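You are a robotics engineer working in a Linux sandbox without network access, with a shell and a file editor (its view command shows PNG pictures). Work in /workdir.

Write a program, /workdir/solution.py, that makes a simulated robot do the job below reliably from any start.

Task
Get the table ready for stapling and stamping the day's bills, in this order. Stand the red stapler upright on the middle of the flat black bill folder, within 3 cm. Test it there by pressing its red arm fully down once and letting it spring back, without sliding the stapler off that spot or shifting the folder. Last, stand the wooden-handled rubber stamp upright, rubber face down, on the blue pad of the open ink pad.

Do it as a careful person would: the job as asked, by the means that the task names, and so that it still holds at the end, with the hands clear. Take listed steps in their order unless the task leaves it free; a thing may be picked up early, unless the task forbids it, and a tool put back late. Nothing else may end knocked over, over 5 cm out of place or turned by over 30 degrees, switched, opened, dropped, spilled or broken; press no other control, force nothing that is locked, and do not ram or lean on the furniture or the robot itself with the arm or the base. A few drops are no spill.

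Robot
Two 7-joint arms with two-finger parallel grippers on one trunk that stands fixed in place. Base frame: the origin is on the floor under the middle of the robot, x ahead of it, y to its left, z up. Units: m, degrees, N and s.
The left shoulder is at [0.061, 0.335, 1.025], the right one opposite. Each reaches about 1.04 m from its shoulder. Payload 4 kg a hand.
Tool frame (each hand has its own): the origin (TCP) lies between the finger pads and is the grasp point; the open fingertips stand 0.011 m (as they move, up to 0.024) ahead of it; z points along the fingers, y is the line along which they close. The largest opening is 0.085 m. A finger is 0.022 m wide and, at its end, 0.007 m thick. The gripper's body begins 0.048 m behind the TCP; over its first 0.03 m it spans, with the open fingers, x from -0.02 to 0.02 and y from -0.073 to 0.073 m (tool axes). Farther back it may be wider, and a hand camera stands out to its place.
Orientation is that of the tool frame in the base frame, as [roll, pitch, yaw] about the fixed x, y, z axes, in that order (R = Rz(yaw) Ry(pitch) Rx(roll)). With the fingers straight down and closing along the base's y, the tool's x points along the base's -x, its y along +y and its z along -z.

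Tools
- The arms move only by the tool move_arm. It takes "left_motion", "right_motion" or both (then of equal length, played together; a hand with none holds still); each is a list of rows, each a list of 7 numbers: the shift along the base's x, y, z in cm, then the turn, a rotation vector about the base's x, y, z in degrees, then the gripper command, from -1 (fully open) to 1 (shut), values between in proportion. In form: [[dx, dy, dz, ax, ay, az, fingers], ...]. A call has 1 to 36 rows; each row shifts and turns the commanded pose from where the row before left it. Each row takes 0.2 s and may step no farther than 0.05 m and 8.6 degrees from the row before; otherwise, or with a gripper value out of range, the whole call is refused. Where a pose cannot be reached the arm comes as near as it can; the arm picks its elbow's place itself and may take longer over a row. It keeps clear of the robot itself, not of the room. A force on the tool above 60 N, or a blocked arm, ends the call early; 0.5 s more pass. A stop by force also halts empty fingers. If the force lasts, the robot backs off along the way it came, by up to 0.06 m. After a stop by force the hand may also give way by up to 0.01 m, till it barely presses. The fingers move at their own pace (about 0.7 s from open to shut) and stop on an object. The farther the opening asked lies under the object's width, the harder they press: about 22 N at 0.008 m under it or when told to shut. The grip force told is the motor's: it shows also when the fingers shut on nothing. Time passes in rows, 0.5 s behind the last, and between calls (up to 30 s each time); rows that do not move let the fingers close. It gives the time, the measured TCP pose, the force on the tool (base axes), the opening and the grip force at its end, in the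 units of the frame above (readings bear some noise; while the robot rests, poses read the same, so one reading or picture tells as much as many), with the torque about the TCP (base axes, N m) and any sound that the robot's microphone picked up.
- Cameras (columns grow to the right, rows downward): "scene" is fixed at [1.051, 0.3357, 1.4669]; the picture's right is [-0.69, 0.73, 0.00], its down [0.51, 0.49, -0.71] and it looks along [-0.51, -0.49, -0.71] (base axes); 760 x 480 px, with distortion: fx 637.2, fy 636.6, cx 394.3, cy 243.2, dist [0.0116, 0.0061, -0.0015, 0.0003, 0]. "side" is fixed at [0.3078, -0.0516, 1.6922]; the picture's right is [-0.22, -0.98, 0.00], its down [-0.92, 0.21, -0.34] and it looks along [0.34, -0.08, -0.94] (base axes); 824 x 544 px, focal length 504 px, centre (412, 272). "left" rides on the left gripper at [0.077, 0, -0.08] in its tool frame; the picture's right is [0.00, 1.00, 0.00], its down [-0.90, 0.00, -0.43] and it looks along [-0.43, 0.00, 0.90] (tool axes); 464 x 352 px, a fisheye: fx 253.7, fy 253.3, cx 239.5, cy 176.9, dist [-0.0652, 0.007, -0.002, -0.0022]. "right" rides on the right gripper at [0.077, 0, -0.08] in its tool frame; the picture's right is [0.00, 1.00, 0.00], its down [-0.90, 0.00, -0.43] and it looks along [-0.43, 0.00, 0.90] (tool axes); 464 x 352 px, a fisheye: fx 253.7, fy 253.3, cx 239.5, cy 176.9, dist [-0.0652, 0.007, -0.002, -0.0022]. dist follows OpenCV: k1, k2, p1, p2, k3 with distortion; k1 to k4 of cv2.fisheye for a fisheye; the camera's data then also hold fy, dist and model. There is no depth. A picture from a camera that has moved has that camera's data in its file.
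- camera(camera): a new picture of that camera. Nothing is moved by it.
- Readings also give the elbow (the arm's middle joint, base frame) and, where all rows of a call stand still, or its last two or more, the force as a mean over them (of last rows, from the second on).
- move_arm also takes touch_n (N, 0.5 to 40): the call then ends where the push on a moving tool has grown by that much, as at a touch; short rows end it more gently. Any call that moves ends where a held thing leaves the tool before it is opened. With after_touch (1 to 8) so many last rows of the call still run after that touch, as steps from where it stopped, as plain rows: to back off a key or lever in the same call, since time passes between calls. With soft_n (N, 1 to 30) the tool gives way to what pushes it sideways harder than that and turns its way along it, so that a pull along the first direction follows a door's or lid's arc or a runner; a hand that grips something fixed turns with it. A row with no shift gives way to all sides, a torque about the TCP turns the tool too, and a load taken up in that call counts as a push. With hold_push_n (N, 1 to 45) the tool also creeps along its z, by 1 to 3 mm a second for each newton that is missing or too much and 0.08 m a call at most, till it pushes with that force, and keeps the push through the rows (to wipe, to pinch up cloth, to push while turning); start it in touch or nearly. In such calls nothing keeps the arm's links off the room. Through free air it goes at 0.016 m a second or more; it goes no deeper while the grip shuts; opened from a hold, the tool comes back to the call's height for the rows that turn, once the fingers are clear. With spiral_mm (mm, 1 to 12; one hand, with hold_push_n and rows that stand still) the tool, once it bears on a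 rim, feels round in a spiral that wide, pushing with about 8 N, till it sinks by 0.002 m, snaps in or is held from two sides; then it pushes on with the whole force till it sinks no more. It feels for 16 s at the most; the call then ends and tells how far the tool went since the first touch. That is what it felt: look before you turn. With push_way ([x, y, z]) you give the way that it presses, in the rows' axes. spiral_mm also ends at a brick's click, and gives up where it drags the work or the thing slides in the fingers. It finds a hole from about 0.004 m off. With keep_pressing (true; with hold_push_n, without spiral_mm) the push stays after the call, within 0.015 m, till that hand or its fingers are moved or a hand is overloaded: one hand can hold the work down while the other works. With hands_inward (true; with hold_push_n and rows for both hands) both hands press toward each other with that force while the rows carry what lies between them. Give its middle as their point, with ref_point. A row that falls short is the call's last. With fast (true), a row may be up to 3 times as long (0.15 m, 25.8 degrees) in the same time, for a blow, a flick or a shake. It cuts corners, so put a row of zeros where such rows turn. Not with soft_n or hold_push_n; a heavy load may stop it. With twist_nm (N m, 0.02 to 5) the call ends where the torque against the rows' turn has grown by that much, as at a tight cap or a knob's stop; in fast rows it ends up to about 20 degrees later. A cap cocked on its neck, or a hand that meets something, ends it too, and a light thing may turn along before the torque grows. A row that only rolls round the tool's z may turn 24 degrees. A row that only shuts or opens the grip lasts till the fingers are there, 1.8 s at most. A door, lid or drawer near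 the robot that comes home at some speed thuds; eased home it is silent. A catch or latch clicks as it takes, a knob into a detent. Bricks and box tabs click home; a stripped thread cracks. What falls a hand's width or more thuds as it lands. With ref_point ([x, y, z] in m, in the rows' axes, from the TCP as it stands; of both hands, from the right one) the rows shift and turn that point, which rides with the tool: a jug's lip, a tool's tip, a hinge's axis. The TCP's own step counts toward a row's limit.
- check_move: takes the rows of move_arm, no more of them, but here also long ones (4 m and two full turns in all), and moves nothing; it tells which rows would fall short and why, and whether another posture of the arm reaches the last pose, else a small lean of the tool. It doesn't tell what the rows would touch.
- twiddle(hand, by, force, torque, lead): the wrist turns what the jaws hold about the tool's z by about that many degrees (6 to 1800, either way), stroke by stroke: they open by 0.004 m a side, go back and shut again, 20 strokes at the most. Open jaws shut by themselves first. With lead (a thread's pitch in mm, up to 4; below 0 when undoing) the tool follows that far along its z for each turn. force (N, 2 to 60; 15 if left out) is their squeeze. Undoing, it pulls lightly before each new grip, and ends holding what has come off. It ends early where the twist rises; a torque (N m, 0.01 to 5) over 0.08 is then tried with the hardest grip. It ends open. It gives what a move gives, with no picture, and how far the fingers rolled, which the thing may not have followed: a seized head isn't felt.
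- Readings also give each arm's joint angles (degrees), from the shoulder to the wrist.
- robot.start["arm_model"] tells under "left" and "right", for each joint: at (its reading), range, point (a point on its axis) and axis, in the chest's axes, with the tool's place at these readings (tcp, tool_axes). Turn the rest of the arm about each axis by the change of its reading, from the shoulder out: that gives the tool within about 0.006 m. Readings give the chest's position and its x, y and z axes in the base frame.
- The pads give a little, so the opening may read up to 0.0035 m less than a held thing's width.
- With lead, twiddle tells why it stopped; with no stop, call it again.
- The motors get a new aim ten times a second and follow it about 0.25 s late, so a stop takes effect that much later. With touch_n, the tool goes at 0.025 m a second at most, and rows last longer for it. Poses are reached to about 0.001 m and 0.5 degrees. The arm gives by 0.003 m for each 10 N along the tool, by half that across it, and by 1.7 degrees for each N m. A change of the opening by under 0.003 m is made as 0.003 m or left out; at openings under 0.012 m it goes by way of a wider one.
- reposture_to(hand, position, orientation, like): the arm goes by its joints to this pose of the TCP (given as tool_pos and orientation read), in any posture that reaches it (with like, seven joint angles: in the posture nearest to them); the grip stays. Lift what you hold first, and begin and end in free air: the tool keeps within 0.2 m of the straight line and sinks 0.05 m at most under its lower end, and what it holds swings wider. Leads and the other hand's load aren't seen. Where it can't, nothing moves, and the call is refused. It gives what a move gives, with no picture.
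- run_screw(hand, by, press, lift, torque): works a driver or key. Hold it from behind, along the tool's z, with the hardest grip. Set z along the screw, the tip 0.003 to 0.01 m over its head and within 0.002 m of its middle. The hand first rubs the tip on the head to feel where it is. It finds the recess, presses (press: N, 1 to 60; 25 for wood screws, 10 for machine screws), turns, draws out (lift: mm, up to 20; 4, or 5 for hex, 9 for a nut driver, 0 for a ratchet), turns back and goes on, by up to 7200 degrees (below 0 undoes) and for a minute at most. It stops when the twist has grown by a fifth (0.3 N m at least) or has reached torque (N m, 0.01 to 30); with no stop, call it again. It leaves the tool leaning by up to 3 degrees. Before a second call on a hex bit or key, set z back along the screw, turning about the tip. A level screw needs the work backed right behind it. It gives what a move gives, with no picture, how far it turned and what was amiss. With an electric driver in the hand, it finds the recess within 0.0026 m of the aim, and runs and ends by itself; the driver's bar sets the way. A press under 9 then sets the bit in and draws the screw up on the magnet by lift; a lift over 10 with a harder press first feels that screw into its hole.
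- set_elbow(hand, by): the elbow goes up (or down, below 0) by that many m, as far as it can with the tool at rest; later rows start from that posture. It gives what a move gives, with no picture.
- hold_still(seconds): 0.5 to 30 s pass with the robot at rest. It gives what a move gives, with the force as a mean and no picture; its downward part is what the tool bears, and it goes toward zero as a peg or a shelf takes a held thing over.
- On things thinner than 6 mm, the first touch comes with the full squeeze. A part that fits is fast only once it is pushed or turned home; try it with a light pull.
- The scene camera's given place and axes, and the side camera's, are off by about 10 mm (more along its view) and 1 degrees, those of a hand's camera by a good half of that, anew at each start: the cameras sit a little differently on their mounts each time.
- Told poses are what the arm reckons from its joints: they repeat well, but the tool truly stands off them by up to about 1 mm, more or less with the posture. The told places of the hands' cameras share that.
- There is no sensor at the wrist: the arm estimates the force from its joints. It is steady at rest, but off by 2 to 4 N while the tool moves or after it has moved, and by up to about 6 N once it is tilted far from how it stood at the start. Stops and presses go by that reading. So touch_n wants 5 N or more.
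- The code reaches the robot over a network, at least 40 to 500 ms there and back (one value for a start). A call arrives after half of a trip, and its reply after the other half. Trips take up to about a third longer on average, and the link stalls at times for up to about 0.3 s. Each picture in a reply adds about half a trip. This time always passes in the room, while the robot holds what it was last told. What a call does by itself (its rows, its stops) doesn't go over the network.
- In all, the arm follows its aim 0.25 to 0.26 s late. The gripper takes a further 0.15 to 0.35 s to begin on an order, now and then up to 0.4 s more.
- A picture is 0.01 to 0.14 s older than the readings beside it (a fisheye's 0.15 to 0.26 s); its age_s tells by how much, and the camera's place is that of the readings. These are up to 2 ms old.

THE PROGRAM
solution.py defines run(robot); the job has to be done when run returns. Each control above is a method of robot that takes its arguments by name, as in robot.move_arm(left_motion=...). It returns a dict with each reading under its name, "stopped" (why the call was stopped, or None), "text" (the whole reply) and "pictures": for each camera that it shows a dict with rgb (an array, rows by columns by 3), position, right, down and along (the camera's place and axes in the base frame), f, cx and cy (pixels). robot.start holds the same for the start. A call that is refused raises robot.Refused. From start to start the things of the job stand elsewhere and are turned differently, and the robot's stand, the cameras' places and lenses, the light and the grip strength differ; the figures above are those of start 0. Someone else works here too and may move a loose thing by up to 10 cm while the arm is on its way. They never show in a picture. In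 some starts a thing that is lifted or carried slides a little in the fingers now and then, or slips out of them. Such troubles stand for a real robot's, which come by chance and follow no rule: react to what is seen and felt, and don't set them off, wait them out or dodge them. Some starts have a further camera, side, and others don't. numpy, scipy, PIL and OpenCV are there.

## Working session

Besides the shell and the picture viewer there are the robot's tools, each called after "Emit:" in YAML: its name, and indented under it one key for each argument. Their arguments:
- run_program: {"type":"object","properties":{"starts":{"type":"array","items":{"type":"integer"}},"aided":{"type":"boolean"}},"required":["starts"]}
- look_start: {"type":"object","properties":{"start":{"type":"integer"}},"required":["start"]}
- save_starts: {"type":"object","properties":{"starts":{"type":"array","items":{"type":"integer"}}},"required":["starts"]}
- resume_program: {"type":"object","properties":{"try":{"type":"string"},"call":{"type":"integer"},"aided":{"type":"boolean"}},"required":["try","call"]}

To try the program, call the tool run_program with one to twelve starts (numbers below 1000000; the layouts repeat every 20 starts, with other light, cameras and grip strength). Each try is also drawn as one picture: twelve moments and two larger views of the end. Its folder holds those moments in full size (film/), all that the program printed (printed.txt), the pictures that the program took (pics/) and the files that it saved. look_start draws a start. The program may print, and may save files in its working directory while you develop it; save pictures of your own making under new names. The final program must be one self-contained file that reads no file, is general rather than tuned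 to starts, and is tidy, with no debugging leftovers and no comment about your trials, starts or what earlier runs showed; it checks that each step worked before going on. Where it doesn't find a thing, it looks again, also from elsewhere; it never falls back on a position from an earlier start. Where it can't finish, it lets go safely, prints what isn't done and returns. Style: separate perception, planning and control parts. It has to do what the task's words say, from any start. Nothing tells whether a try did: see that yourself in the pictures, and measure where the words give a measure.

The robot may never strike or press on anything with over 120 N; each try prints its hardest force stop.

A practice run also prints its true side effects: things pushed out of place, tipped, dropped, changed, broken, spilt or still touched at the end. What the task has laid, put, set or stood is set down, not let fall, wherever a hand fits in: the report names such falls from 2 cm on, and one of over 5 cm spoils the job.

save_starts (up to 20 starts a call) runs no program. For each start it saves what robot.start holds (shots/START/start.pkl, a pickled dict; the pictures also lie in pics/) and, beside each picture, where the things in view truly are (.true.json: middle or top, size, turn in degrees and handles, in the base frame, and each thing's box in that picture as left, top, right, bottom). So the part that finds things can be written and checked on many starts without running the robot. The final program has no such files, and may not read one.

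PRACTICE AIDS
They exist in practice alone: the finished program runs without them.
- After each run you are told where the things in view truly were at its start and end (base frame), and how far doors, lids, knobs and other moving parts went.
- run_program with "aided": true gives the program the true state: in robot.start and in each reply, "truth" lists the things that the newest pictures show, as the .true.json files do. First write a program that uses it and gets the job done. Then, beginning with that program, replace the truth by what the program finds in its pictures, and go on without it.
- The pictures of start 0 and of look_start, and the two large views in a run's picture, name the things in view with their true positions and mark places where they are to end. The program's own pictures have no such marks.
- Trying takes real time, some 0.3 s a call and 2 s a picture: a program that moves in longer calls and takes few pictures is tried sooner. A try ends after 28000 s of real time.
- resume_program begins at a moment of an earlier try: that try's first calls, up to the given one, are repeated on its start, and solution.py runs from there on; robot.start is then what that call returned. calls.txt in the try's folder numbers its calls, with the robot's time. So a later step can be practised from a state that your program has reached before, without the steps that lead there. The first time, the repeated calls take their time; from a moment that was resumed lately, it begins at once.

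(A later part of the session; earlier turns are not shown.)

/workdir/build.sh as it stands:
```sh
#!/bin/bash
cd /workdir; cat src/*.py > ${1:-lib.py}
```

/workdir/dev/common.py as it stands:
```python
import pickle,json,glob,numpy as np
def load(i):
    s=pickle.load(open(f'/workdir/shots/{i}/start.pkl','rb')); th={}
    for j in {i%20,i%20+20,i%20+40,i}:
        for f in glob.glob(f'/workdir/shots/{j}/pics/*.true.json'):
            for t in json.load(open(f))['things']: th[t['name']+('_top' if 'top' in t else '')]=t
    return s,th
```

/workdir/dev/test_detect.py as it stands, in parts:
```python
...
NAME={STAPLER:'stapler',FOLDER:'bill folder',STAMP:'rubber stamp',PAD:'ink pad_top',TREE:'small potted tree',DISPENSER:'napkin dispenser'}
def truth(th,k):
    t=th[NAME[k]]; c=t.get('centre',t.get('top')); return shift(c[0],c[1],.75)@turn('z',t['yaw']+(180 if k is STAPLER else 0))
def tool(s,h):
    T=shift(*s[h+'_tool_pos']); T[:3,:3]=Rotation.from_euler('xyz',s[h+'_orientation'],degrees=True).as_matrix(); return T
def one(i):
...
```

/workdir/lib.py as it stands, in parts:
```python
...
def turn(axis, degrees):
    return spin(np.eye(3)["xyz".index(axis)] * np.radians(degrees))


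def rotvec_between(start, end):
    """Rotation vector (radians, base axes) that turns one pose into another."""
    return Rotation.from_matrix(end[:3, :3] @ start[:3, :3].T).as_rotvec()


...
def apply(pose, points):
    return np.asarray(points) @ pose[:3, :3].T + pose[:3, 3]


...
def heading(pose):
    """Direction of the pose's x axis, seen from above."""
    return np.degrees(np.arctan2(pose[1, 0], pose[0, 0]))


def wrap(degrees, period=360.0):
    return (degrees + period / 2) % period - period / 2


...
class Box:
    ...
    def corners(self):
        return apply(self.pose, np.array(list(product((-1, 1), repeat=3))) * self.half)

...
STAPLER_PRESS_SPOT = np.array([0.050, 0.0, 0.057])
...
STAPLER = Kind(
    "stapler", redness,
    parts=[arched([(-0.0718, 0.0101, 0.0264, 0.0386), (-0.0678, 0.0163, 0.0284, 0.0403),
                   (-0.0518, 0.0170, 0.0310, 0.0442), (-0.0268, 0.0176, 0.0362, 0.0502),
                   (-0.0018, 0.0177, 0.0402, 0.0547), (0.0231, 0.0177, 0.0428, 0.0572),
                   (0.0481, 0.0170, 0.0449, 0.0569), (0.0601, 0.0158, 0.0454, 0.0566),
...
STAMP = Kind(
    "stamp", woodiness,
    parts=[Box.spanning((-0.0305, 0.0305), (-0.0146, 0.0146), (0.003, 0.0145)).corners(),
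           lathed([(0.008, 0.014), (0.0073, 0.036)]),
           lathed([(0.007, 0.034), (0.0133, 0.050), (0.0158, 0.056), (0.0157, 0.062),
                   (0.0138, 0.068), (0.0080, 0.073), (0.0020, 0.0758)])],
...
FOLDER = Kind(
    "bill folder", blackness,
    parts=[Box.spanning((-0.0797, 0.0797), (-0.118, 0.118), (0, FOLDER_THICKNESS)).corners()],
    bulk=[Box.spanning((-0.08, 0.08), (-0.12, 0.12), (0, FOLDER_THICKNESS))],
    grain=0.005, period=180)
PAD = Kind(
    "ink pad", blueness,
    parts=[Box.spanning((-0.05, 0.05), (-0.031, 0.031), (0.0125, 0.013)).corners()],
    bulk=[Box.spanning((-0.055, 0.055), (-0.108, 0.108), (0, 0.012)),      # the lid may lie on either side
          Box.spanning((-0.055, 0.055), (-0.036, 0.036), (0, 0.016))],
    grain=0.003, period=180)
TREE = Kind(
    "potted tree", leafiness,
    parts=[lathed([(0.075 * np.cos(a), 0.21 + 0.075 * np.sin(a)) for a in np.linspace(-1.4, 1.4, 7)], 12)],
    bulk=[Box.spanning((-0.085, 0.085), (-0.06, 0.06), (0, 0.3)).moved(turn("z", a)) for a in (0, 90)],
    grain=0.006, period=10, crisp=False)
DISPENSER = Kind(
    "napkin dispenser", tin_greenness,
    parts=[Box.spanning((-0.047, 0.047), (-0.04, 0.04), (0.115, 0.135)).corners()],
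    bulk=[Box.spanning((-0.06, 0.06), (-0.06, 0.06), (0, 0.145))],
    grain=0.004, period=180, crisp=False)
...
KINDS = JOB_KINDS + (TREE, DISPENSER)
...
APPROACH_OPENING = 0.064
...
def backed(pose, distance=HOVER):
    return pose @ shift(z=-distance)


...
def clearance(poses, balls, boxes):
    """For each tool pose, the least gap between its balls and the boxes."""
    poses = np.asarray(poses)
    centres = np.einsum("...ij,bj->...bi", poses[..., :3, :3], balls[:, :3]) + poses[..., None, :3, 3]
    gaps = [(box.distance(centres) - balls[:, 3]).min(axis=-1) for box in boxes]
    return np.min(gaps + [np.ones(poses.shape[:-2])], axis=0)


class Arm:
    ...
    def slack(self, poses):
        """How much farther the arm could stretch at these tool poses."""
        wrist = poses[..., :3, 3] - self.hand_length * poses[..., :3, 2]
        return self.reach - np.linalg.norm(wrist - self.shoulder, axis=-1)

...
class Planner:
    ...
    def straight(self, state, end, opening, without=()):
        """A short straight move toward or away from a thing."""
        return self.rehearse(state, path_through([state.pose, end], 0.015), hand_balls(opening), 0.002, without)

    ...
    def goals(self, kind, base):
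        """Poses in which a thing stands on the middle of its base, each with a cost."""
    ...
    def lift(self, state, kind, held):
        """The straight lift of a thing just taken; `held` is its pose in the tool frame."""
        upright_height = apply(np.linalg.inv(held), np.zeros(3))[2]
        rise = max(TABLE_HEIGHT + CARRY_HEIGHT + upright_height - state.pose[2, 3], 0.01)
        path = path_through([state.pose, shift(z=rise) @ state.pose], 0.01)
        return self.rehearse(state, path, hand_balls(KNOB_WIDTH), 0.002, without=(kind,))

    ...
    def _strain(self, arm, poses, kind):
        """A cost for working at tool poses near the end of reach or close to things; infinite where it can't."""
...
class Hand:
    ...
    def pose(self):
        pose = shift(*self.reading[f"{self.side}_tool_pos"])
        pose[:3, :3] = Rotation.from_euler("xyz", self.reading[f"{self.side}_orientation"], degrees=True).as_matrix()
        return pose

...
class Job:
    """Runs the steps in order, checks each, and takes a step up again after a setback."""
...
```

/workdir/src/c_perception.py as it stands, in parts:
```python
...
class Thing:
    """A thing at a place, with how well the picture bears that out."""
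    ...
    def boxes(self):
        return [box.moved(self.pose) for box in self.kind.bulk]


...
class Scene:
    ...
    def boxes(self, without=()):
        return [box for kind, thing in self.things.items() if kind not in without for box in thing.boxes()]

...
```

```bash
cd /workdir && cat > dev/test_plan.py <<'EOF'
import sys,time; sys.path[:0]=['.','dev']
from test_detect import *
class Fake:
    def __init__(s,st): s.start=st
def fmt(T): 
    return f"az{np.degrees(np.arctan2(T[1,2],T[0,2])):.0f} lean{np.degrees(np.arccos(-T[2,2].clip(-1,1))):.0f} hd{heading(T):.0f}"
def one(i):
    s,th=load(i); j=Job(Fake(s)); P=j.planner; o=f'{i}:'
    for k in KINDS:
        if NAME[k] in th: j.scene.things[k]=Thing(k,truth(th,k))
    st={h.side:h.state for h in j.hands}; order=['left','right']
    def T(f,*a):
        nonlocal o
        t=time.time(); r=f(*a); o+=f' {f.__name__}({time.time()-t:.1f})'; return r
    for kind,base in((STAPLER,FOLDER),(STAMP,PAD)):
        o+='\n   '
        g,ap=T(P.transfer,[st[h] for h in order],kind,P.goals(kind,base))
        if g is None: o+=' NOGRIP'; continue
        side=ap.end.arm.side; order.sort(key=lambda h:h!=side); o+=f' {side}'
        m=T(P.park,st[order[1]])
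        if m: st[order[1]]=m.end
        else: o+=' NOPARK'
        hs=[]
        for k,d,u in((base,.24,0),(kind,.24,0),(kind,.18,1)):
            m=T(P.viewpoint,st[side],j.scene.things[k].pose[:3,3],d,hs[-1:] if u else [])
            if m: st[side]=m.end; hs.append(heading(m.end.pose)); o+=f'[{len(m.path)}]'
            else: o+=' NOVIEW'
        g,ap=T(P.transfer,[st[h] for h in order],kind,P.goals(kind,base))
        if g is None: o+=' NOGRIP2'; continue
        if ap.end.arm.side!=side: o+=' SWITCH'; side=ap.end.arm.side
        pick=j.scene.things[kind].pose@g.reach; o+=f'[{len(ap.path)}] {fmt(pick)} c{g.cost:.2f} slack{ap.end.arm.slack(pick):.3f}'
        d=P.straight(ap.end,pick,APPROACH_OPENING,(kind,)); held=np.linalg.inv(g.hold); l=P.lift(d.end,kind,held)
        c,goal=T(P.best_carry,l.end,kind,held,P.goals(kind,base)); place=goal@g.hold
        o+=f'[{len(c.path)}] zmax{max(p[2,3] for p in c.path)-l.end.pose[2,3]:.3f} {fmt(place)} slack{ap.end.arm.slack(place):.3f}'
        a=P.straight(c.end,place,APPROACH_OPENING,(kind,)); b=P.straight(a.end,backed(place),APPROACH_OPENING,(kind,))
        st[side]=b.end; j.scene.things[kind]=Thing(kind,goal)
        if kind is STAPLER:
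            m,t=T(P.press,st[side])
            if m: st[side]=m.end; o+=f'[{len(m.path)}] {fmt(t)}'
            else: o+=' NOPRESS'
    m=T(P.park,st[order[0]]); o+=' NOPARK' if not m else ''
    return o
if __name__=='__main__':
    for o in Pool(2).imap(one,range(int(sys.argv[1]),int(sys.argv[2]))): print(o)
EOF
export OMP_NUM_THREADS=1 OPENBLAS_NUM_THREADS=1; ./build.sh; time python3 dev/test_plan.py 0 20
```

```text
0:
    transfer(0.8) left park(1.1) viewpoint(0.1)[9] viewpoint(0.1)[8] viewpoint(0.1)[24] transfer(0.6)[8] az-90 lean40 hd-90 c0.48 slack0.048 best_carry(0.1)[16] zmax0.000 az-86 lean40 hd-86 slack0.240 press(0.1)[7] az0 lean0 hd-86
    transfer(1.7) right park(0.1) viewpoint(0.3)[24] viewpoint(0.7)[6] viewpoint(0.1)[18] transfer(0.3)[6] az-51 lean40 hd-51 c0.60 slack0.063 best_carry(0.2)[16] zmax0.000 az23 lean40 hd23 slack0.061 park(0.3)
1:
    transfer(0.8) left park(0.1) viewpoint(0.1)[12] viewpoint(0.1)[8] viewpoint(0.2)[40] transfer(1.0)[9] az-45 lean10 hd135 c0.12 slack0.106 best_carry(0.6)[26] zmax0.060 az-56 lean10 hd124 slack0.074 press(0.1)[3] az0 lean0 hd124
    transfer(0.2) left park(0.0) viewpoint(0.1)[11] viewpoint(0.1)[7] viewpoint(0.1)[20] transfer(0.3)[16] az-77 lean40 hd103 c0.60 slack0.112 best_carry(0.1)[13] zmax0.000 az-21 lean40 hd159 slack0.053 park(0.0)
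2:
    transfer(0.8) left park(0.0) viewpoint(0.2)[8] viewpoint(0.2)[8] viewpoint(0.2)[16] transfer(0.5)[3] az0 lean0 hd-90 c0.00 slack0.091 best_carry(0.0)[15] zmax0.000 az0 lean0 hd-86 slack0.211 press(0.0)[3] az0 lean0 hd-86
    transfer(0.2) left park(0.0) viewpoint(0.1)[10] viewpoint(0.1)[4] viewpoint(0.1)[24] transfer(0.5)[22] az-78 lean30 hd-78 c0.45 slack0.049 best_carry(0.1)[14] zmax0.000 az-15 lean30 hd-15 slack0.057 park(0.1)
3:
    transfer(0.6) left park(0.1) viewpoint(0.1)[9] viewpoint(0.2)[7] viewpoint(0.1)[16] transfer(0.7)[3] az0 lean0 hd-90 c0.00 slack0.138 best_carry(0.1)[13] zmax0.000 az0 lean0 hd-104 slack0.178 press(0.1)[3] az0 lean0 hd-104
    transfer(0.2) left park(0.0) viewpoint(0.1)[9] viewpoint(0.1)[4] viewpoint(0.1)[20] transfer(0.6)[22] az-63 lean30 hd-63 c0.45 slack0.055 best_carry(0.0)[9] zmax0.000 az-44 lean30 hd-44 slack0.109 park(0.1)
4:
    transfer(0.6) left park(0.9) viewpoint(0.2)[10] viewpoint(0.1)[8] viewpoint(0.1)[16] transfer(0.6)[3] az0 lean0 hd-90 c0.00 slack0.135 best_carry(0.1)[15] zmax0.000 az0 lean0 hd-86 slack0.242 press(0.0)[3] az0 lean0 hd-86
    transfer(0.2) left park(0.0) viewpoint(0.1)[10] viewpoint(0.1)[5] viewpoint(0.1)[16] transfer(0.3)[42] az-65 lean20 hd115 c0.30 slack0.099 best_carry(0.0)[8] zmax0.000 az-76 lean20 hd104 slack0.054 park(0.0)
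5:
    transfer(0.6) left park(0.0) viewpoint(0.2)[10] viewpoint(0.1)[8] viewpoint(0.1)[16] transfer(0.6)[3] az0 lean0 hd-90 c0.00 slack0.114 best_carry(0.1)[15] zmax0.000 az0 lean0 hd-86 slack0.229 press(0.0)[3] az0 lean0 hd-86
    transfer(0.4) left park(0.0) viewpoint(0.1)[12] viewpoint(0.1)[7] viewpoint(0.1)[16] transfer(4.6)[38] az-113 lean20 hd67 c0.30 slack0.075 best_carry(0.8)[20] zmax0.000 az-22 lean20 hd158 slack0.071 park(0.0)
6:
    transfer(0.9) left park(0.1) viewpoint(0.1)[14] viewpoint(0.5)[52] viewpoint(0.2)[40] transfer(1.5)[42] az-45 lean20 hd135 c0.24 slack0.166 best_carry(0.7)[30] zmax0.060 az-55 lean20 hd125 slack0.072 press(0.0)[3] az-55 lean10 hd125
    transfer(0.9) left park(0.0) viewpoint(0.1)[12] viewpoint(0.1)[7] viewpoint(0.1)[16] transfer(0.3)[8] az20 lean40 hd20 c0.60 slack0.154 best_carry(0.0)[14] zmax0.000 az-30 lean40 hd-30 slack0.079 park(0.0)
7:
    transfer(1.0) left park(0.1) viewpoint(0.2)[8] viewpoint(0.1)[8] viewpoint(0.1)[16] transfer(0.9)[3] az0 lean0 hd-90 c0.00 slack0.163 best_carry(0.2)[26] zmax0.060 az0 lean0 hd-86 slack0.268 press(0.1)[3] az0 lean0 hd-86
    transfer(0.4) left park(0.0) viewpoint(0.1)[11] viewpoint(0.1)[6] viewpoint(0.2)[16] transfer(0.5)[38] az-118 lean20 hd62 c0.30 slack0.198 best_carry(0.2)[34] zmax0.125 az-43 lean20 hd137 slack0.058 park(0.1)
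8:
    transfer(0.7) left park(0.0) viewpoint(0.1)[7] viewpoint(0.2)[8] viewpoint(0.2)[16] transfer(0.6)[3] az0 lean0 hd-90 c0.00 slack0.093 best_carry(0.1)[15] zmax0.000 az0 lean0 hd-86 slack0.212 press(0.1)[3] az0 lean0 hd-86
    transfer(0.2) NOGRIP park(0.1)
9:
    transfer(0.8) left park(0.0) viewpoint(0.2)[12] viewpoint(0.1)[10] viewpoint(0.2)[16] transfer(0.6)[4] az-90 lean10 hd-90 c0.12 slack0.132 best_carry(0.1)[20] zmax0.000 az-97 lean10 hd-97 slack0.163 press(0.1)[3] az0 lean0 hd-97
    transfer(0.3) left park(0.0) viewpoint(0.1)[12] viewpoint(0.1)[6] viewpoint(0.1)[20] transfer(0.3)[10] az-34 lean40 hd146 c0.60 slack0.212 best_carry(0.0)[13] zmax0.000 az-32 lean40 hd148 slack0.071 park(1.4)
10:
    transfer(0.6) left park(0.3) viewpoint(0.2)[9] viewpoint(0.2)[8] viewpoint(0.2)[16] transfer(0.6)[3] az0 lean0 hd-90 c0.00 slack0.118 best_carry(0.0)[15] zmax0.000 az0 lean0 hd-86 slack0.231 press(0.0)[3] az0 lean0 hd-86
    transfer(0.2) left park(0.0) viewpoint(0.2)[11] viewpoint(0.1)[4] viewpoint(0.2)[18] transfer(1.0)[20] az-51 lean30 hd-51 c0.45 slack0.079 best_carry(0.0)[9] zmax0.000 az-15 lean30 hd-15 slack0.082 park(0.1)
11:
    transfer(0.9) left park(1.0) viewpoint(0.1)[8] viewpoint(0.1)[8] viewpoint(0.2)[16] transfer(0.9)[4] az-90 lean10 hd-90 c0.12 slack0.089 best_carry(0.3)[26] zmax0.060 az-86 lean10 hd-86 slack0.228 press(0.1)[3] az0 lean0 hd-86
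    transfer(0.3) left park(0.0) viewpoint(0.1)[10] viewpoint(0.1)[5] viewpoint(0.1)[16] transfer(0.3)[9] az-101 lean40 hd-101 c0.60 slack0.152 best_carry(0.0)[14] zmax0.000 az-53 lean40 hd-53 slack0.066 park(0.1)
12:
    transfer(0.6) left park(0.0) viewpoint(0.2)[9] viewpoint(0.1)[8] viewpoint(0.2)[16] transfer(0.6)[3] az0 lean0 hd-90 c0.00 slack0.107 best_carry(0.1)[15] zmax0.000 az0 lean0 hd-86 slack0.223 press(0.1)[3] az0 lean0 hd-86
    transfer(0.6) right park(0.1) viewpoint(3.1)[21] viewpoint(0.1)[6] viewpoint(0.2)[40] transfer(0.3)[46] az-3 lean20 hd177 c0.30 slack0.123 best_carry(0.0)[14] zmax0.000 az-64 lean20 hd116 slack0.069 park(1.8) NOPARK
13:
    transfer(0.7) left park(1.0) viewpoint(0.2)[8] viewpoint(0.1)[8] viewpoint(0.1)[16] transfer(0.7)[3] az0 lean0 hd-90 c0.00 slack0.125 best_carry(0.0)[15] zmax0.000 az0 lean0 hd-86 slack0.246 press(0.1)[3] az0 lean0 hd-86
    transfer(0.3) left park(0.0) viewpoint(0.1)[11] viewpoint(0.1)[4] viewpoint(0.1)[16] transfer(0.2)[11] az-42 lean30 hd-42 c0.45 slack0.197 best_carry(0.0)[8] zmax0.000 az-75 lean30 hd-75 slack0.053 park(0.0)
14:
    transfer(1.0) left park(0.8) viewpoint(0.2)[10] viewpoint(0.2)[6] viewpoint(0.1)[20] transfer(0.6)[6] az-80 lean40 hd-80 c1.28 slack0.030 best_carry(0.0)[15] zmax0.000 az-86 lean40 hd-86 slack0.217 press(0.1)[7] az0 lean0 hd-86
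    transfer(0.3) left park(0.0) viewpoint(0.1)[9] viewpoint(0.1)[5] viewpoint(2.0)[26] transfer(1.1)[7] az-31 lean50 hd149 c0.75 slack0.107 best_carry(0.7)[9] zmax0.000 az-34 lean50 hd146 slack0.030 park(1.2)
15:
    transfer(16.6) left park(0.1) viewpoint(1.3)[52] viewpoint(0.1)[8] viewpoint(0.2)[40] transfer(0.6)[3] az0 lean0 hd-90 c0.00 slack0.133 best_carry(0.0)[15] zmax0.000 az0 lean0 hd-86 slack0.257 press(0.1)[3] az0 lean0 hd-86
    transfer(0.3) left park(0.0) viewpoint(0.1)[11] viewpoint(0.1)[7] viewpoint(0.1)[24] transfer(7.1) SWITCH[42] az30 lean30 hd30 c0.45 slack0.060 best_carry(0.0)[18] zmax0.000 az-50 lean30 hd-50 slack0.060 park(0.4)
16:
    transfer(0.6) left park(0.1) viewpoint(0.1)[9] viewpoint(0.1)[7] viewpoint(0.2)[40] transfer(0.5)[4] az-90 lean20 hd90 c0.24 slack0.074 best_carry(0.0)[15] zmax0.000 az-86 lean20 hd94 slack0.242 press(0.0)[4] az0 lean0 hd94
    transfer(0.2) left park(0.0) viewpoint(0.1)[10] viewpoint(0.1)[5] viewpoint(0.2)[24] transfer(0.2)[7] az-36 lean40 hd-36 c0.60 slack0.094 best_carry(0.0)[6] zmax0.000 az-30 lean40 hd-30 slack0.059 park(0.1)
17:
    transfer(0.6) left park(0.1) viewpoint(0.1)[9] viewpoint(0.1)[8] viewpoint(0.1)[16] transfer(0.5)[4] az-90 lean10 hd-90 c0.12 slack0.182 best_carry(0.0)[15] zmax0.000 az-86 lean10 hd-86 slack0.300 press(0.0)[3] az0 lean0 hd-86
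    transfer(0.2) left park(0.0) viewpoint(0.1)[11] viewpoint(0.1)[5] viewpoint(0.1)[16] transfer(0.2)[4] az4 lean20 hd-176 c0.30 slack0.129 best_carry(0.0)[10] zmax0.000 az-27 lean20 hd153 slack0.063 park(1.1)
18:
    transfer(0.7) left park(0.0) viewpoint(0.1)[7] viewpoint(0.1)[8] viewpoint(0.1)[16] transfer(0.6)[4] az-90 lean10 hd-90 c0.12 slack0.105 best_carry(0.1)[16] zmax0.000 az-86 lean10 hd-86 slack0.245 press(0.1)[3] az0 lean0 hd-86
    transfer(0.3) left park(0.0) viewpoint(0.1)[10] viewpoint(0.1)[5] viewpoint(0.1)[19] transfer(0.3)[21] az-30 lean50 hd-30 c0.75 slack0.261 best_carry(0.1)[10] zmax0.000 az-73 lean50 hd-73 slack0.057 park(0.1)
19:
    transfer(0.7) left park(0.0) viewpoint(0.1)[10] viewpoint(0.1)[8] viewpoint(0.2)[16] transfer(0.6)[3] az0 lean0 hd-90 c0.00 slack0.126 best_carry(0.0)[15] zmax0.000 az0 lean0 hd-86 slack0.211 press(0.0)[3] az0 lean0 hd-86
    transfer(0.8) right park(0.1) viewpoint(2.1)[19] viewpoint(0.1)[6] viewpoint(0.1)[16] transfer(0.3)[2] az0 lean0 hd82 c0.00 slack0.086 best_carry(0.1)[15] zmax0.000 az0 lean0 hd152 slack0.101 park(2.1) NOPARK
real	1m1.962s
user	1m54.761s
sys	0m3.653s
```

```bash
cd /workdir && export OMP_NUM_THREADS=1 OPENBLAS_NUM_THREADS=1; cat > dev/layouts.py <<'EOF'
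import sys; sys.path[:0]=['.','dev']
from test_detect import *
ims=[]
for i in range(20):
    s,th=load(i); im=np.full((400,300,3),255,np.uint8)
    px=lambda p:np.int32(np.c_[(0.3-p[:,1])*400*300/360,(1.1-p[:,0])*400*300/360+30])
    for k,c in zip(KINDS,[(0,0,255),(60,60,60),(0,140,255),(255,0,0),(0,160,0),(120,120,0)]):
        if NAME[k] not in th: continue
        t=Thing(k,truth(th,k))
        for b in t.boxes(): cv2.polylines(im,[cv2.convexHull(px(b.corners()))],True,c,1)
        if k is STAPLER: cv2.circle(im,tuple(px(apply(t.pose,[STAPLER_PRESS_SPOT]))[0].tolist()),3,c,-1)
    t=th['ink pad']; cv2.circle(im,tuple(px(np.array([t['centre']]))[0].tolist()),2,(255,0,0),-1)
    for h in('left','right'): cv2.drawMarker(im,tuple(px(np.array([s[h+'_tool_pos']]))[0].tolist()),(200,0,200),0,10)
    cv2.putText(im,f"{i} z {s['left_tool_pos'][2]:.2f} {s['right_tool_pos'][2]:.2f}",(5,18),0,.5,(0,0,0),1); cv2.rectangle(im,(0,0),(299,399),(0,0,0)); ims.append(im[:330])
cv2.imwrite('my/layouts.png',np.vstack([np.hstack(ims[k:k+5]) for k in range(0,20,5)]))
EOF
python3 dev/layouts.py
```

```text
Traceback (most recent call last):
  File "/workdir/dev/layouts.py", line 12, in <module>
    t=th['ink pad']; cv2.circle(im,tuple(px(np.array([t['centre']]))[0].tolist()),2,(255,0,0),-1)
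      ~~^^^^^^^^^^^
KeyError: 'ink pad'
```

View /workdir/my/layouts.png

```text
The path /workdir/my/layouts.png does not exist. Please provide a valid path.
```

```bash
cd /workdir && export OMP_NUM_THREADS=1 OPENBLAS_NUM_THREADS=1; sed -i "s/    t=th\['ink pad'\]; cv2.circle/    t=th.get('ink pad'); t and cv2.circle/" dev/layouts.py; python3 dev/layouts.py; python3 -c "
import sys; sys.path[:0]=['dev']
from common import load
for i in range(20):
    s,th=load(i); print(i,[k for k in th if k.startswith('ink')], th.get('ink pad',{}).get('size'), th.get('ink pad',{}).get('centre'), th.get('ink pad_top',{}).get('top'),th.get('ink pad_top',{}).get('yaw'))
"
```

```text
0 ['ink pad_top', 'ink pad'] [0.11, 0.144, 0.016] [0.867, -0.139, 0.758] [0.903, -0.138, 0.764] 93.0
1 ['ink pad_top'] None None [0.892, 0.053, 0.764] 144.0
2 ['ink pad_top', 'ink pad'] [0.11, 0.144, 0.016] [0.746, -0.15, 0.758] [0.746, -0.114, 0.764] 180.0
3 ['ink pad_top', 'ink pad'] [0.11, 0.144, 0.016] [0.653, -0.204, 0.758] [0.652, -0.168, 0.764] -179.0
4 ['ink pad_top', 'ink pad'] [0.11, 0.144, 0.016] [0.661, -0.167, 0.758] [0.652, -0.132, 0.764] -166.0
5 ['ink pad_top', 'ink pad'] [0.11, 0.144, 0.016] [0.733, -0.059, 0.758] [0.734, -0.023, 0.764] 178.0
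6 ['ink pad_top'] None None [0.863, 0.066, 0.764] -135.0
7 ['ink pad_top', 'ink pad'] [0.11, 0.144, 0.016] [0.623, -0.165, 0.758] [0.624, -0.2, 0.764] 2.0
8 ['ink pad_top', 'ink pad'] [0.11, 0.144, 0.016] [0.69, -0.175, 0.758] [0.691, -0.211, 0.764] 2.0
9 ['ink pad_top', 'ink pad'] [0.11, 0.144, 0.016] [0.712, -0.176, 0.758] [0.747, -0.187, 0.764] 73.0
10 ['ink pad_top', 'ink pad'] [0.11, 0.144, 0.016] [0.714, -0.15, 0.758] [0.714, -0.114, 0.764] 180.0
11 ['ink pad_top', 'ink pad'] [0.11, 0.144, 0.016] [0.734, -0.133, 0.758] [0.77, -0.138, 0.764] 82.0
12 ['ink pad_top', 'ink pad'] [0.11, 0.144, 0.016] [0.69, -0.209, 0.758] [0.726, -0.212, 0.764] 86.0
13 ['ink pad_top', 'ink pad'] [0.11, 0.144, 0.016] [0.72, -0.124, 0.758] [0.72, -0.088, 0.764] 180.0
14 ['ink pad_top', 'ink pad'] [0.11, 0.144, 0.016] [0.888, -0.123, 0.758] [0.896, -0.088, 0.764] 166.0
15 ['ink pad_top', 'ink pad'] [0.11, 0.144, 0.016] [0.72, -0.123, 0.758] [0.72, -0.087, 0.764] 180.0
16 ['ink pad_top', 'ink pad'] [0.11, 0.144, 0.016] [0.809, -0.15, 0.758] [0.809, -0.114, 0.764] 180.0
17 ['ink pad_top', 'ink pad'] [0.11, 0.144, 0.016] [0.635, -0.189, 0.758] [0.651, -0.157, 0.764] 153.0
18 ['ink pad_top', 'ink pad'] [0.11, 0.144, 0.016] [0.769, -0.081, 0.758] [0.77, -0.117, 0.764] 2.0
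19 ['ink pad_top', 'ink pad'] [0.11, 0.144, 0.016] [0.632, -0.21, 0.758] [0.668, -0.209, 0.764] 92.0
```

View /workdir/my/layouts.png

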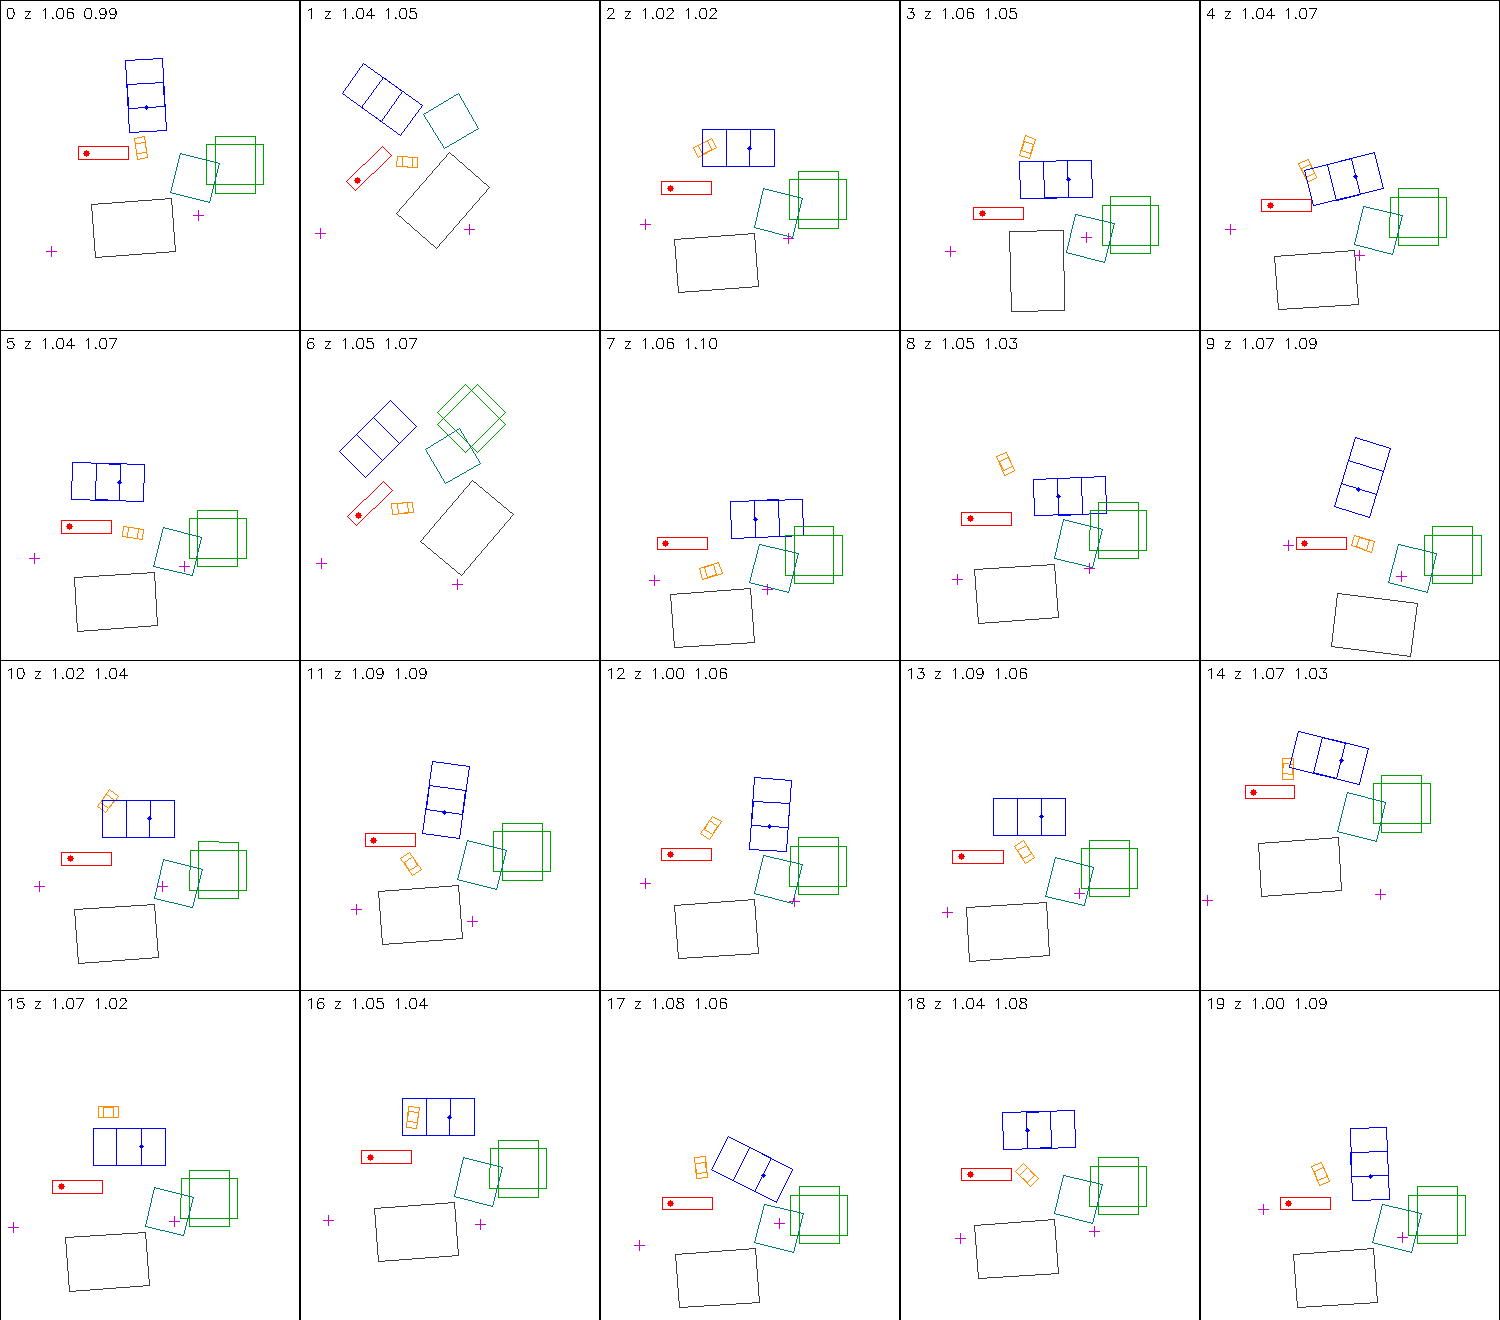

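```bash
cd /workdir && export OMP_NUM_THREADS=1 OPENBLAS_NUM_THREADS=1; cat > /tmp/t8.py <<'EOF'
import sys,time; sys.path[:0]=['.','dev']
from test_plan import *
s,th=load(8); j=Job(Fake(s)); P=j.planner
for k in KINDS:
    j.scene.things[k]=Thing(k,truth(th,k)); print(k.name,j.scene.things[k].pose[:3,3],heading(j.scene.things[k].pose))
j.scene.things[STAPLER].pose=j.scene.things[FOLDER].pose@turn('z',90)
grips=GRIPS[STAMP]; thing=j.scene.things[STAMP]; goals=P.goals(STAMP,PAD)
picks = thing.pose @ np.array([grip.reach for grip in grips])
places = np.array([goal for goal, _ in goals])[:, None] @ np.array([grip.hold for grip in grips])
for h in j.hands:
    a=P._strain(h.arm,picks,STAMP); b=P._strain(h.arm,places,STAMP).min(axis=0)
    print(h.side,np.isfinite(a).sum(),np.isfinite(b).sum(),np.isfinite(a+b).sum())
    print(sorted(set((round(np.degrees(np.arctan2(T[1,2],T[0,2]))),round(np.degrees(np.arccos(-T[2,2])))) for T in picks[np.isfinite(a)])))
    pl=places[0]; b=P._strain(h.arm,pl,STAMP)
    print(sorted(set((round(np.degrees(np.arctan2(T[1,2],T[0,2]))),round(np.degrees(np.arccos(-T[2,2])))) for T in pl[np.isfinite(b)])))
    print((clearance(picks, BODY_BALLS, thing.boxes()) > -0.001).mean())
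EOF
python3 /tmp/t8.py
```

```text
stapler [0.624 0.04  0.75 ] 90.0
bill folder [ 0.399 -0.05   0.75 ] -176.0
stamp [ 0.789 -0.017  0.75 ] -156.0
ink pad [ 0.691 -0.211  0.75 ] 2.0
potted tree [ 0.589 -0.355  0.75 ] 180.0
napkin dispenser [ 0.549 -0.235  0.75 ] 166.0
left 54 0 0
[(-81, 40), (-81, 50), (-66, 30), (-66, 40), (-66, 50), (-51, 20), (-51, 30), (-51, 40), (-51, 50), (-36, 20), (-36, 30), (-36, 40), (-36, 50), (-21, 20), (-21, 30), (-21, 40), (-21, 50), (-6, 20), (-6, 30), (-6, 40), (-6, 50), (9, 30), (9, 40), (9, 50), (24, 30), (24, 40), (24, 50)]
[]
1.0
right 54 8 0
[(-36, 40), (-36, 50), (-21, 30), (-21, 40), (-21, 50), (-6, 20), (-6, 30), (-6, 40), (-6, 50), (9, 20), (9, 30), (9, 40), (9, 50), (24, 20), (24, 30), (24, 40), (24, 50), (39, 20), (39, 30), (39, 40), (54, 20), (54, 30), (54, 40), (69, 30), (69, 40), (84, 40), (84, 50)]
[(0, 0)]
1.0
```

```bash
cd /workdir && df -h . | tail -1; cat > dev/debug_tail.py <<'EOF'


# ---------------------------------------------------------------- debugging appendix
import pickle as _pk, time as _tm, traceback as _tb
_NAME={STAPLER:'stapler',FOLDER:'bill folder',STAMP:'rubber stamp',PAD:'ink pad_top',TREE:'small potted tree',DISPENSER:'napkin dispenser'}
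_TRUTH={}
def _note_truth(r):
    t=r.get('truth') if isinstance(r,dict) else None
    if t:
        for x in (t['things'] if isinstance(t,dict) else t): _TRUTH[x['name']+('_top' if 'top' in x else '')]=x
def _err(th):
    t=_TRUTH.get(_NAME[th.kind]); s=f"{th.kind.name}@({th.pose[0,3]:.3f},{th.pose[1,3]:.3f},{th.pose[2,3]:.3f}) h{heading(th.pose):.0f} tilt{np.degrees(np.arccos(np.clip(th.pose[2,2],-1,1))):.0f} fit{th.fit:.2f} sh{th.shown:.2f} m{th.match:.2f}"
    if t:
        c=np.array(t.get('centre',t.get('top'))); zc={STAPLER:.016,STAMP:.039,FOLDER:.006,PAD:.014}.get(th.kind,0); d=(apply(th.pose,[0,0,zc])-c)*1e3
        s+=f" ERR({d[0]:.0f},{d[1]:.0f},{d[2] if zc else 0:.0f})/{wrap(heading(th.pose)-t['yaw']-180*(th.kind is STAPLER),th.kind.period if th.kind is not DISPENSER else 90):.0f} ttilt{t.get('tilt')}"
    return s
class _Rec:
    def __init__(s,robot): s.r=robot; s.start=robot.start; s.Refused=robot.Refused; s.log=[('start',{},robot.start)]; _note_truth(robot.start)
    def __getattr__(s,name):
        def call(**kw):
            r=getattr(s.r,name)(**kw); s.log.append((name,kw,dict(r))); _note_truth(r); n=len(s.log)-1
            if name=='camera': print(f"  #{n} camera {kw['camera']}")
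            else:
                h='left' if 'left_motion' in kw or kw.get('hand')=='left' else 'right'; o={k:v for k,v in kw.items() if 'motion' not in k}
                print(f"  #{n} t{r['t']:.1f} {name} {h} n{len(kw.get(h+'_motion',()))} {o or ''} pos{np.round(r[h+'_tool_pos'],4).tolist()} rpy{np.round(r[h+'_orientation']).tolist()} F{np.round(r[h+'_contact_force'],1).tolist()} w{r[h+'_width']:.4f} g{r[h+'_grasp_force']:.0f} {r['stopped'] or ''} {r.get('sound') or ''}")
            return r
        return call
def _trace(cls,name,after=None):
    f=getattr(cls,name)
    def g(self,*a,**k):
        if after is None: print(f"> {name} {[getattr(x,'name',None) or (x if isinstance(x,(str,float)) else '') for x in a]}")
        t=_tm.process_time(); r=f(self,*a,**k)
        if after: after(self,a,r,_tm.process_time()-t)
        return r
    setattr(cls,name,g)
for _n,_f in list(vars(Job).items()):
    if callable(_f) and not _n.startswith('_') and _n not in('go','look','persist','run','stands_on'): _trace(Job,_n)
_trace(Scene,'update',lambda s,a,r,t:print(f"    update {t:.1f}s mount{np.round(np.r_[s.mounts[a[1]][:3]*1e3,np.degrees(s.mounts[a[1]][3:])],1).tolist()}"+''.join('\n      '+_err(s.things[k]) for k in r)))
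_trace(Scene,'survey',lambda s,a,r,t:print(f"    survey {t:.1f}s"+''.join('\n      '+(_err(s.things[k]) if k in s.things else k.name+' NONE') for k in a[1])))
_trace(Scene,'find_in_hand',lambda s,a,r,t:print(f"    in hand {t:.1f}s {_err(r)} moved{np.round((r.pose[:3,3]-a[2][:3,3])*1e3,1).tolist()} turned{np.round(np.degrees(rotvec_between(a[2],r.pose)),1).tolist()}"))
for _n in('transfer','viewpoint','park','best_carry','press'): _trace(Planner,_n,lambda s,a,r,t,n=_n:(t>1.5 or not (r[0] if isinstance(r,tuple) else r)) and print(f"    plan {n} {t:.1f}s {'ok' if (r[0] if isinstance(r,tuple) else r) else 'NONE'}"))
_run=run
def run(robot):
    rec=_Rec(robot)
    try: _run(rec)
    except Exception: print(_tb.format_exc())
    finally:
        if not getattr(robot,'replay',False):
            for _,_,r in rec.log:
                r['pictures']={c:{**p,'rgb':cv2.imencode('.png',np.asarray(p['rgb']))[1]} for c,p in (r.get('pictures') or {}).items()}
            _pk.dump(rec.log,open('log.pkl','wb'))
EOF
cat > build.sh <<'EOF'
#!/bin/bash
# ./build.sh -> lib.py ; ./build.sh debug -> solution.py with the debugging appendix ; ./build.sh final -> solution.py
cd /workdir; cat src/*.py > lib.py
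[ "$1" = debug ] && cat lib.py dev/debug_tail.py > solution.py
[ "$1" = final ] && cp lib.py solution.py
exit 0
EOF
./build.sh debug; python3 -c "import solution"; python3 - <<'EOF'
import pickle
L=pickle.load(open('/workdir/runs/003_start17/log.pkl','rb'))
print(L[0][1].keys()); print(type(L[0][2].get('truth')), L[0][2].keys())
EOF
```

```text
/dev/vda        252G  1.8G   80G   3% /
dict_keys(['stopped', 'text', 't', 'left_tool_pos', 'left_orientation', 'left_contact_force', 'left_mean force', 'left_torque', 'left_width', 'left_grasp_force', 'left_joint angles', 'left_elbow', 'right_tool_pos', 'right_orientation', 'right_contact_force', 'right_mean force', 'right_torque', 'right_width', 'right_grasp_force', 'right_joint angles', 'right_elbow', "left joints allow a turn about the tool's z of", 'chest position', 'chest axes', 'truth', 'pictures'])
<class 'list'> dict_keys(['stopped', 'text', 'taken', 'truth', 'pictures'])
```

```bash
cd /workdir && python3 - <<'EOF'
import pickle
L=pickle.load(open('/workdir/runs/003_start17/log.pkl','rb'))
for k in (0,5,-1): print(L[k][1]['text']); print({a:b for a,b in L[k][1].items() if 'force' in a})
EOF
```

```text
t: 4.1
left_tool_pos: [0.5501, 0.0382, 1.016]
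left_orientation: [179.9, 0.0, -180.0]
left_contact_force: [-1.2, 2.2, 0.4]
left_mean force: [-0.91, 1.17, 0.33]
left_torque: [-0.08, -0.14, 0.04]
left_width: 0.0853
left_grasp_force: 0.0
left_joint angles: [18.2, 40.6, -28.0, 57.3, 17.9, 85.9, 138.5]
left_elbow: [0.3198, 0.251, 1.3462]
right_tool_pos: [0.4891, -0.2371, 1.0612]
right_orientation: [-180.0, 0.1, 179.9]
right_contact_force: [-0.2, -0.4, -0.2]
right_mean force: [-0.32, -0.43, -0.12]
right_torque: [-0.03, -0.08, -0.18]
right_width: 0.0853
right_grasp_force: 0.1
right_joint angles: [-27.5, 31.6, -67.5, 80.7, 29.0, 86.5, 141.4]
right_elbow: [0.2471, -0.4381, 1.3861]
left joints allow a turn about the tool's z of: [40.0, -350.0]
chest position: [0.0, 0.0001, 1.0248]
chest axes: [[1.0, 0.0, 0.0], [0.0, 1.0, 0.0], [0.0, 0.0, 1.0]]
{'left_contact_force': [-1.2, 2.2, 0.4], 'left_mean force': [-0.91, 1.17, 0.33], 'left_grasp_force': 0.0, 'right_contact_force': [-0.2, -0.4, -0.2], 'right_mean force': [-0.32, -0.43, -0.12], 'right_grasp_force': 0.1}
t: 18.1
left_tool_pos: [0.6573, -0.0029, 0.8642]
left_orientation: [-179.8, 45.1, 135.1]
left_contact_force: [-0.9, 0.6, 0.2]
left_mean force: [-0.9, 0.62, 0.17]
left_torque: [0.06, -0.05, -0.16]
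left_width: 0.0853
left_grasp_force: 0.0
left_joint angles: [53.5, 53.4, 53.1, 101.0, 69.7, -50.7, 104.6]
left_elbow: [0.269, 0.061, 1.272]
right_tool_pos: [0.4891, -0.2369, 1.0612]
right_orientation: [-180.0, 0.1, 179.9]
right_contact_force: [-0.2, -0.5, -1.7]
right_mean force: [-0.28, -0.53, -1.58]
right_torque: [0.05, -0.17, -0.12]
right_width: 0.0853
right_grasp_force: 0.0
right_joint angles: [-27.5, 31.6, -67.5, 80.7, 29.0, 86.5, 141.4]
right_elbow: [0.2469, -0.4379, 1.3861]
left joints allow a turn about the tool's z of: [160.0, -360.0]
chest position: [0.0, 0.0001, 1.0248]
chest axes: [[1.0, 0.0, 0.0], [0.0, 1.0, 0.0], [0.0, 0.0, 1.0]]
{'left_contact_force': [-0.9, 0.6, 0.2], 'left_mean force': [-0.9, 0.62, 0.17], 'left_grasp_force': 0.0, 'right_contact_force': [-0.2, -0.5, -1.7], 'right_mean force': [-0.28, -0.53, -1.58], 'right_grasp_force': 0.0}
t: 109.7
left_tool_pos: [0.3249, -0.0114, 0.8678]
left_orientation: [-179.8, 0.0, -90.1]
left_contact_force: [-2.0, 0.8, -0.4]
left_torque: [0.11, -0.24, -0.02]
left_width: 0.0
left_grasp_force: 23.4
left_joint angles: [95.4, 46.4, 71.7, 106.1, 131.0, -65.6, -95.7]
left_elbow: [0.0411, 0.021, 1.31]
right_tool_pos: [0.4892, -0.237, 1.0612]
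right_orientation: [-180.0, 0.1, 179.9]
right_contact_force: [0.8, 0.4, -0.9]
right_torque: [-0.2, 0.08, -0.05]
right_width: 0.0853
right_grasp_force: 0.0
right_joint angles: [-27.5, 31.6, -67.5, 80.7, 29.0, 86.5, 141.4]
right_elbow: [0.247, -0.4369, 1.386]
left joints allow a turn about the tool's z of: [310.0, -10.0]
chest position: [0.0, 0.0001, 1.0248]
chest axes: [[1.0, 0.0, 0.0], [0.0, 1.0, 0.0], [0.0, 0.0, 1.0]]
{'left_contact_force': [-2.0, 0.8, -0.4], 'left_grasp_force': 23.4, 'right_contact_force': [0.8, 0.4, -0.9], 'right_grasp_force': 0.0}
```

Emit:
run_program:
  starts: [17]
  aided: true

```text
start 17: the program ran to its end; ended at 411 s after 192 calls; force stops 0; side effects: none; picture: runs/006_start17/film.png
truly, at the start (base frame, m): stapler middle [0.55, 0.038, 0.766], turned -90.0 degrees; bill folder middle [0.325, -0.052, 0.756], turned -176.0 degrees; stapler arm middle [0.55, 0.036, 0.791], turned to -0.0 degrees (shut 0.0, open 9.0); rubber stamp middle [0.657, -0.003, 0.789], turned 4.0 degrees; ink pad top [0.651, -0.157, 0.764], turned 153.0 degrees; small potted tree middle [0.515, -0.357, 0.892], turned 180.0 degrees; napkin dispenser middle [0.475, -0.237, 0.817], turned 166.0 degrees; ink pad middle [0.635, -0.189, 0.758], turned 153.0 degrees
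truly, at the end (base frame, m): stapler middle [0.322, -0.054, 0.778], turned -86.0 degrees; bill folder middle [0.326, -0.054, 0.756], turned -176.0 degrees; stapler arm middle [0.322, -0.055, 0.803], turned to -0.0 degrees (shut 0.0, open 9.0); rubber stamp middle [0.65, -0.156, 0.803], turned -27.0 degrees; ink pad top [0.651, -0.157, 0.764], turned 153.0 degrees; small potted tree middle [0.515, -0.357, 0.892], turned 180.0 degrees; napkin dispenser middle [0.475, -0.237, 0.817], turned 166.0 degrees
truly, parts that move: stapler arm turns from 0 (shut) to 9 (open) degrees: -0 at the start, -0 to 9 on the way, -0 at the end
9, 1.1304] rpy[-180.0, -0.0, -80.0] F[-0.1, -0.5, -0.1] w0.0853 g0  
  #156 camera left
  #157 camera scene
  #158 camera side
    survey 4.8s
      stamp NONE
    plan viewpoint 0.0s NONE
Setback: the stamp can't be found.
> recover []
> place_stamp []
> stand ['stamp', 'ink pad']
> work_with ['left']
> search_table ['']
  #159 t335.3 move_arm left n7  pos[0.4091, -0.0938, 1.1305] rpy[-180.0, 0.0, -80.0] F[-1.5, 0.5, 0.6] w0.0853 g0  
  #160 camera left
  #161 camera scene
  #162 camera side
    survey 2.6s
      stamp NONE
  #163 t342.5 move_arm left n17  pos[0.2593, -0.0932, 1.131] rpy[180.0, 0.0, -180.0] F[-1.0, 0.9, 0.2] w0.0853 g0  
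  #164 camera left
  #165 camera scene
  #166 camera side
    survey 3.6s
      stamp NONE
  #167 t350.7 move_arm left n17  pos[0.549, -0.0306, 1.125] rpy[-180.0, -10.0, -80.0] F[-0.2, 0.9, -1.7] w0.0853 g0  
  #168 camera left
  #169 camera scene
  #170 camera side
    survey 4.8s
      stamp NONE
  #171 t360.1 move_arm left n17  pos[0.4091, 0.0565, 1.1308] rpy[-180.0, 0.0, -180.0] F[-2.0, 2.0, 0.4] w0.0853 g0  
  #172 camera left
  #173 camera scene
  #174 camera side
    survey 6.3s
      stamp NONE
    plan viewpoint 0.0s NONE
Setback: the stamp can't be found.
> recover []
> place_stamp []
> stand ['stamp', 'ink pad']
> work_with ['left']
> search_table ['']
  #175 t369.2 move_arm left n7  pos[0.41, -0.0934, 1.1309] rpy[-180.0, -0.0, 180.0] F[-1.3, 2.0, 0.3] w0.0853 g0  
  #176 camera left
  #177 camera scene
  #178 camera side
    survey 2.9s
      stamp NONE
  #179 t376.7 move_arm left n17  pos[0.2599, -0.0935, 1.131] rpy[180.0, 0.0, -80.0] F[0.2, 0.7, -0.6] w0.0853 g0  
  #180 camera left
  #181 camera scene
  #182 camera side
    survey 3.7s
      stamp NONE
  #183 t385.0 move_arm left n17  pos[0.4955, -0.0938, 1.1245] rpy[180.0, 10.0, -180.0] F[-1.2, 1.8, 0.5] w0.0853 g0  
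  #184 camera left
  #185 camera scene
  #186 camera side
    survey 5.6s
      stamp NONE
  #187 t395.3 move_arm left n17  pos[0.4102, 0.057, 1.131] rpy[-180.0, 0.0, -80.0] F[-1.6, -0.1, -1.1] w0.0853 g0  
  #188 camera left
  #189 camera scene
  #190 camera side
    survey 5.8s
      stamp NONE
    plan viewpoint 0.0s NONE
Setback: the stamp can't be found.
> recover []
  #191 t409.5 move_arm left n36  pos[0.3926, 0.4464, 1.1311] rpy[-180.0, 0.0, 156.0] F[-1.3, 1.4, 0.3] w0.0853 g0  
  #192 t411.1 move_arm left n5  pos[0.3911, 0.4862, 1.1308] rpy[-180.0, 0.0, 180.0] F[0.1, 1.2, -0.5] w0.0853 g0  
Not done: standing the stamp on the ink pad.
```

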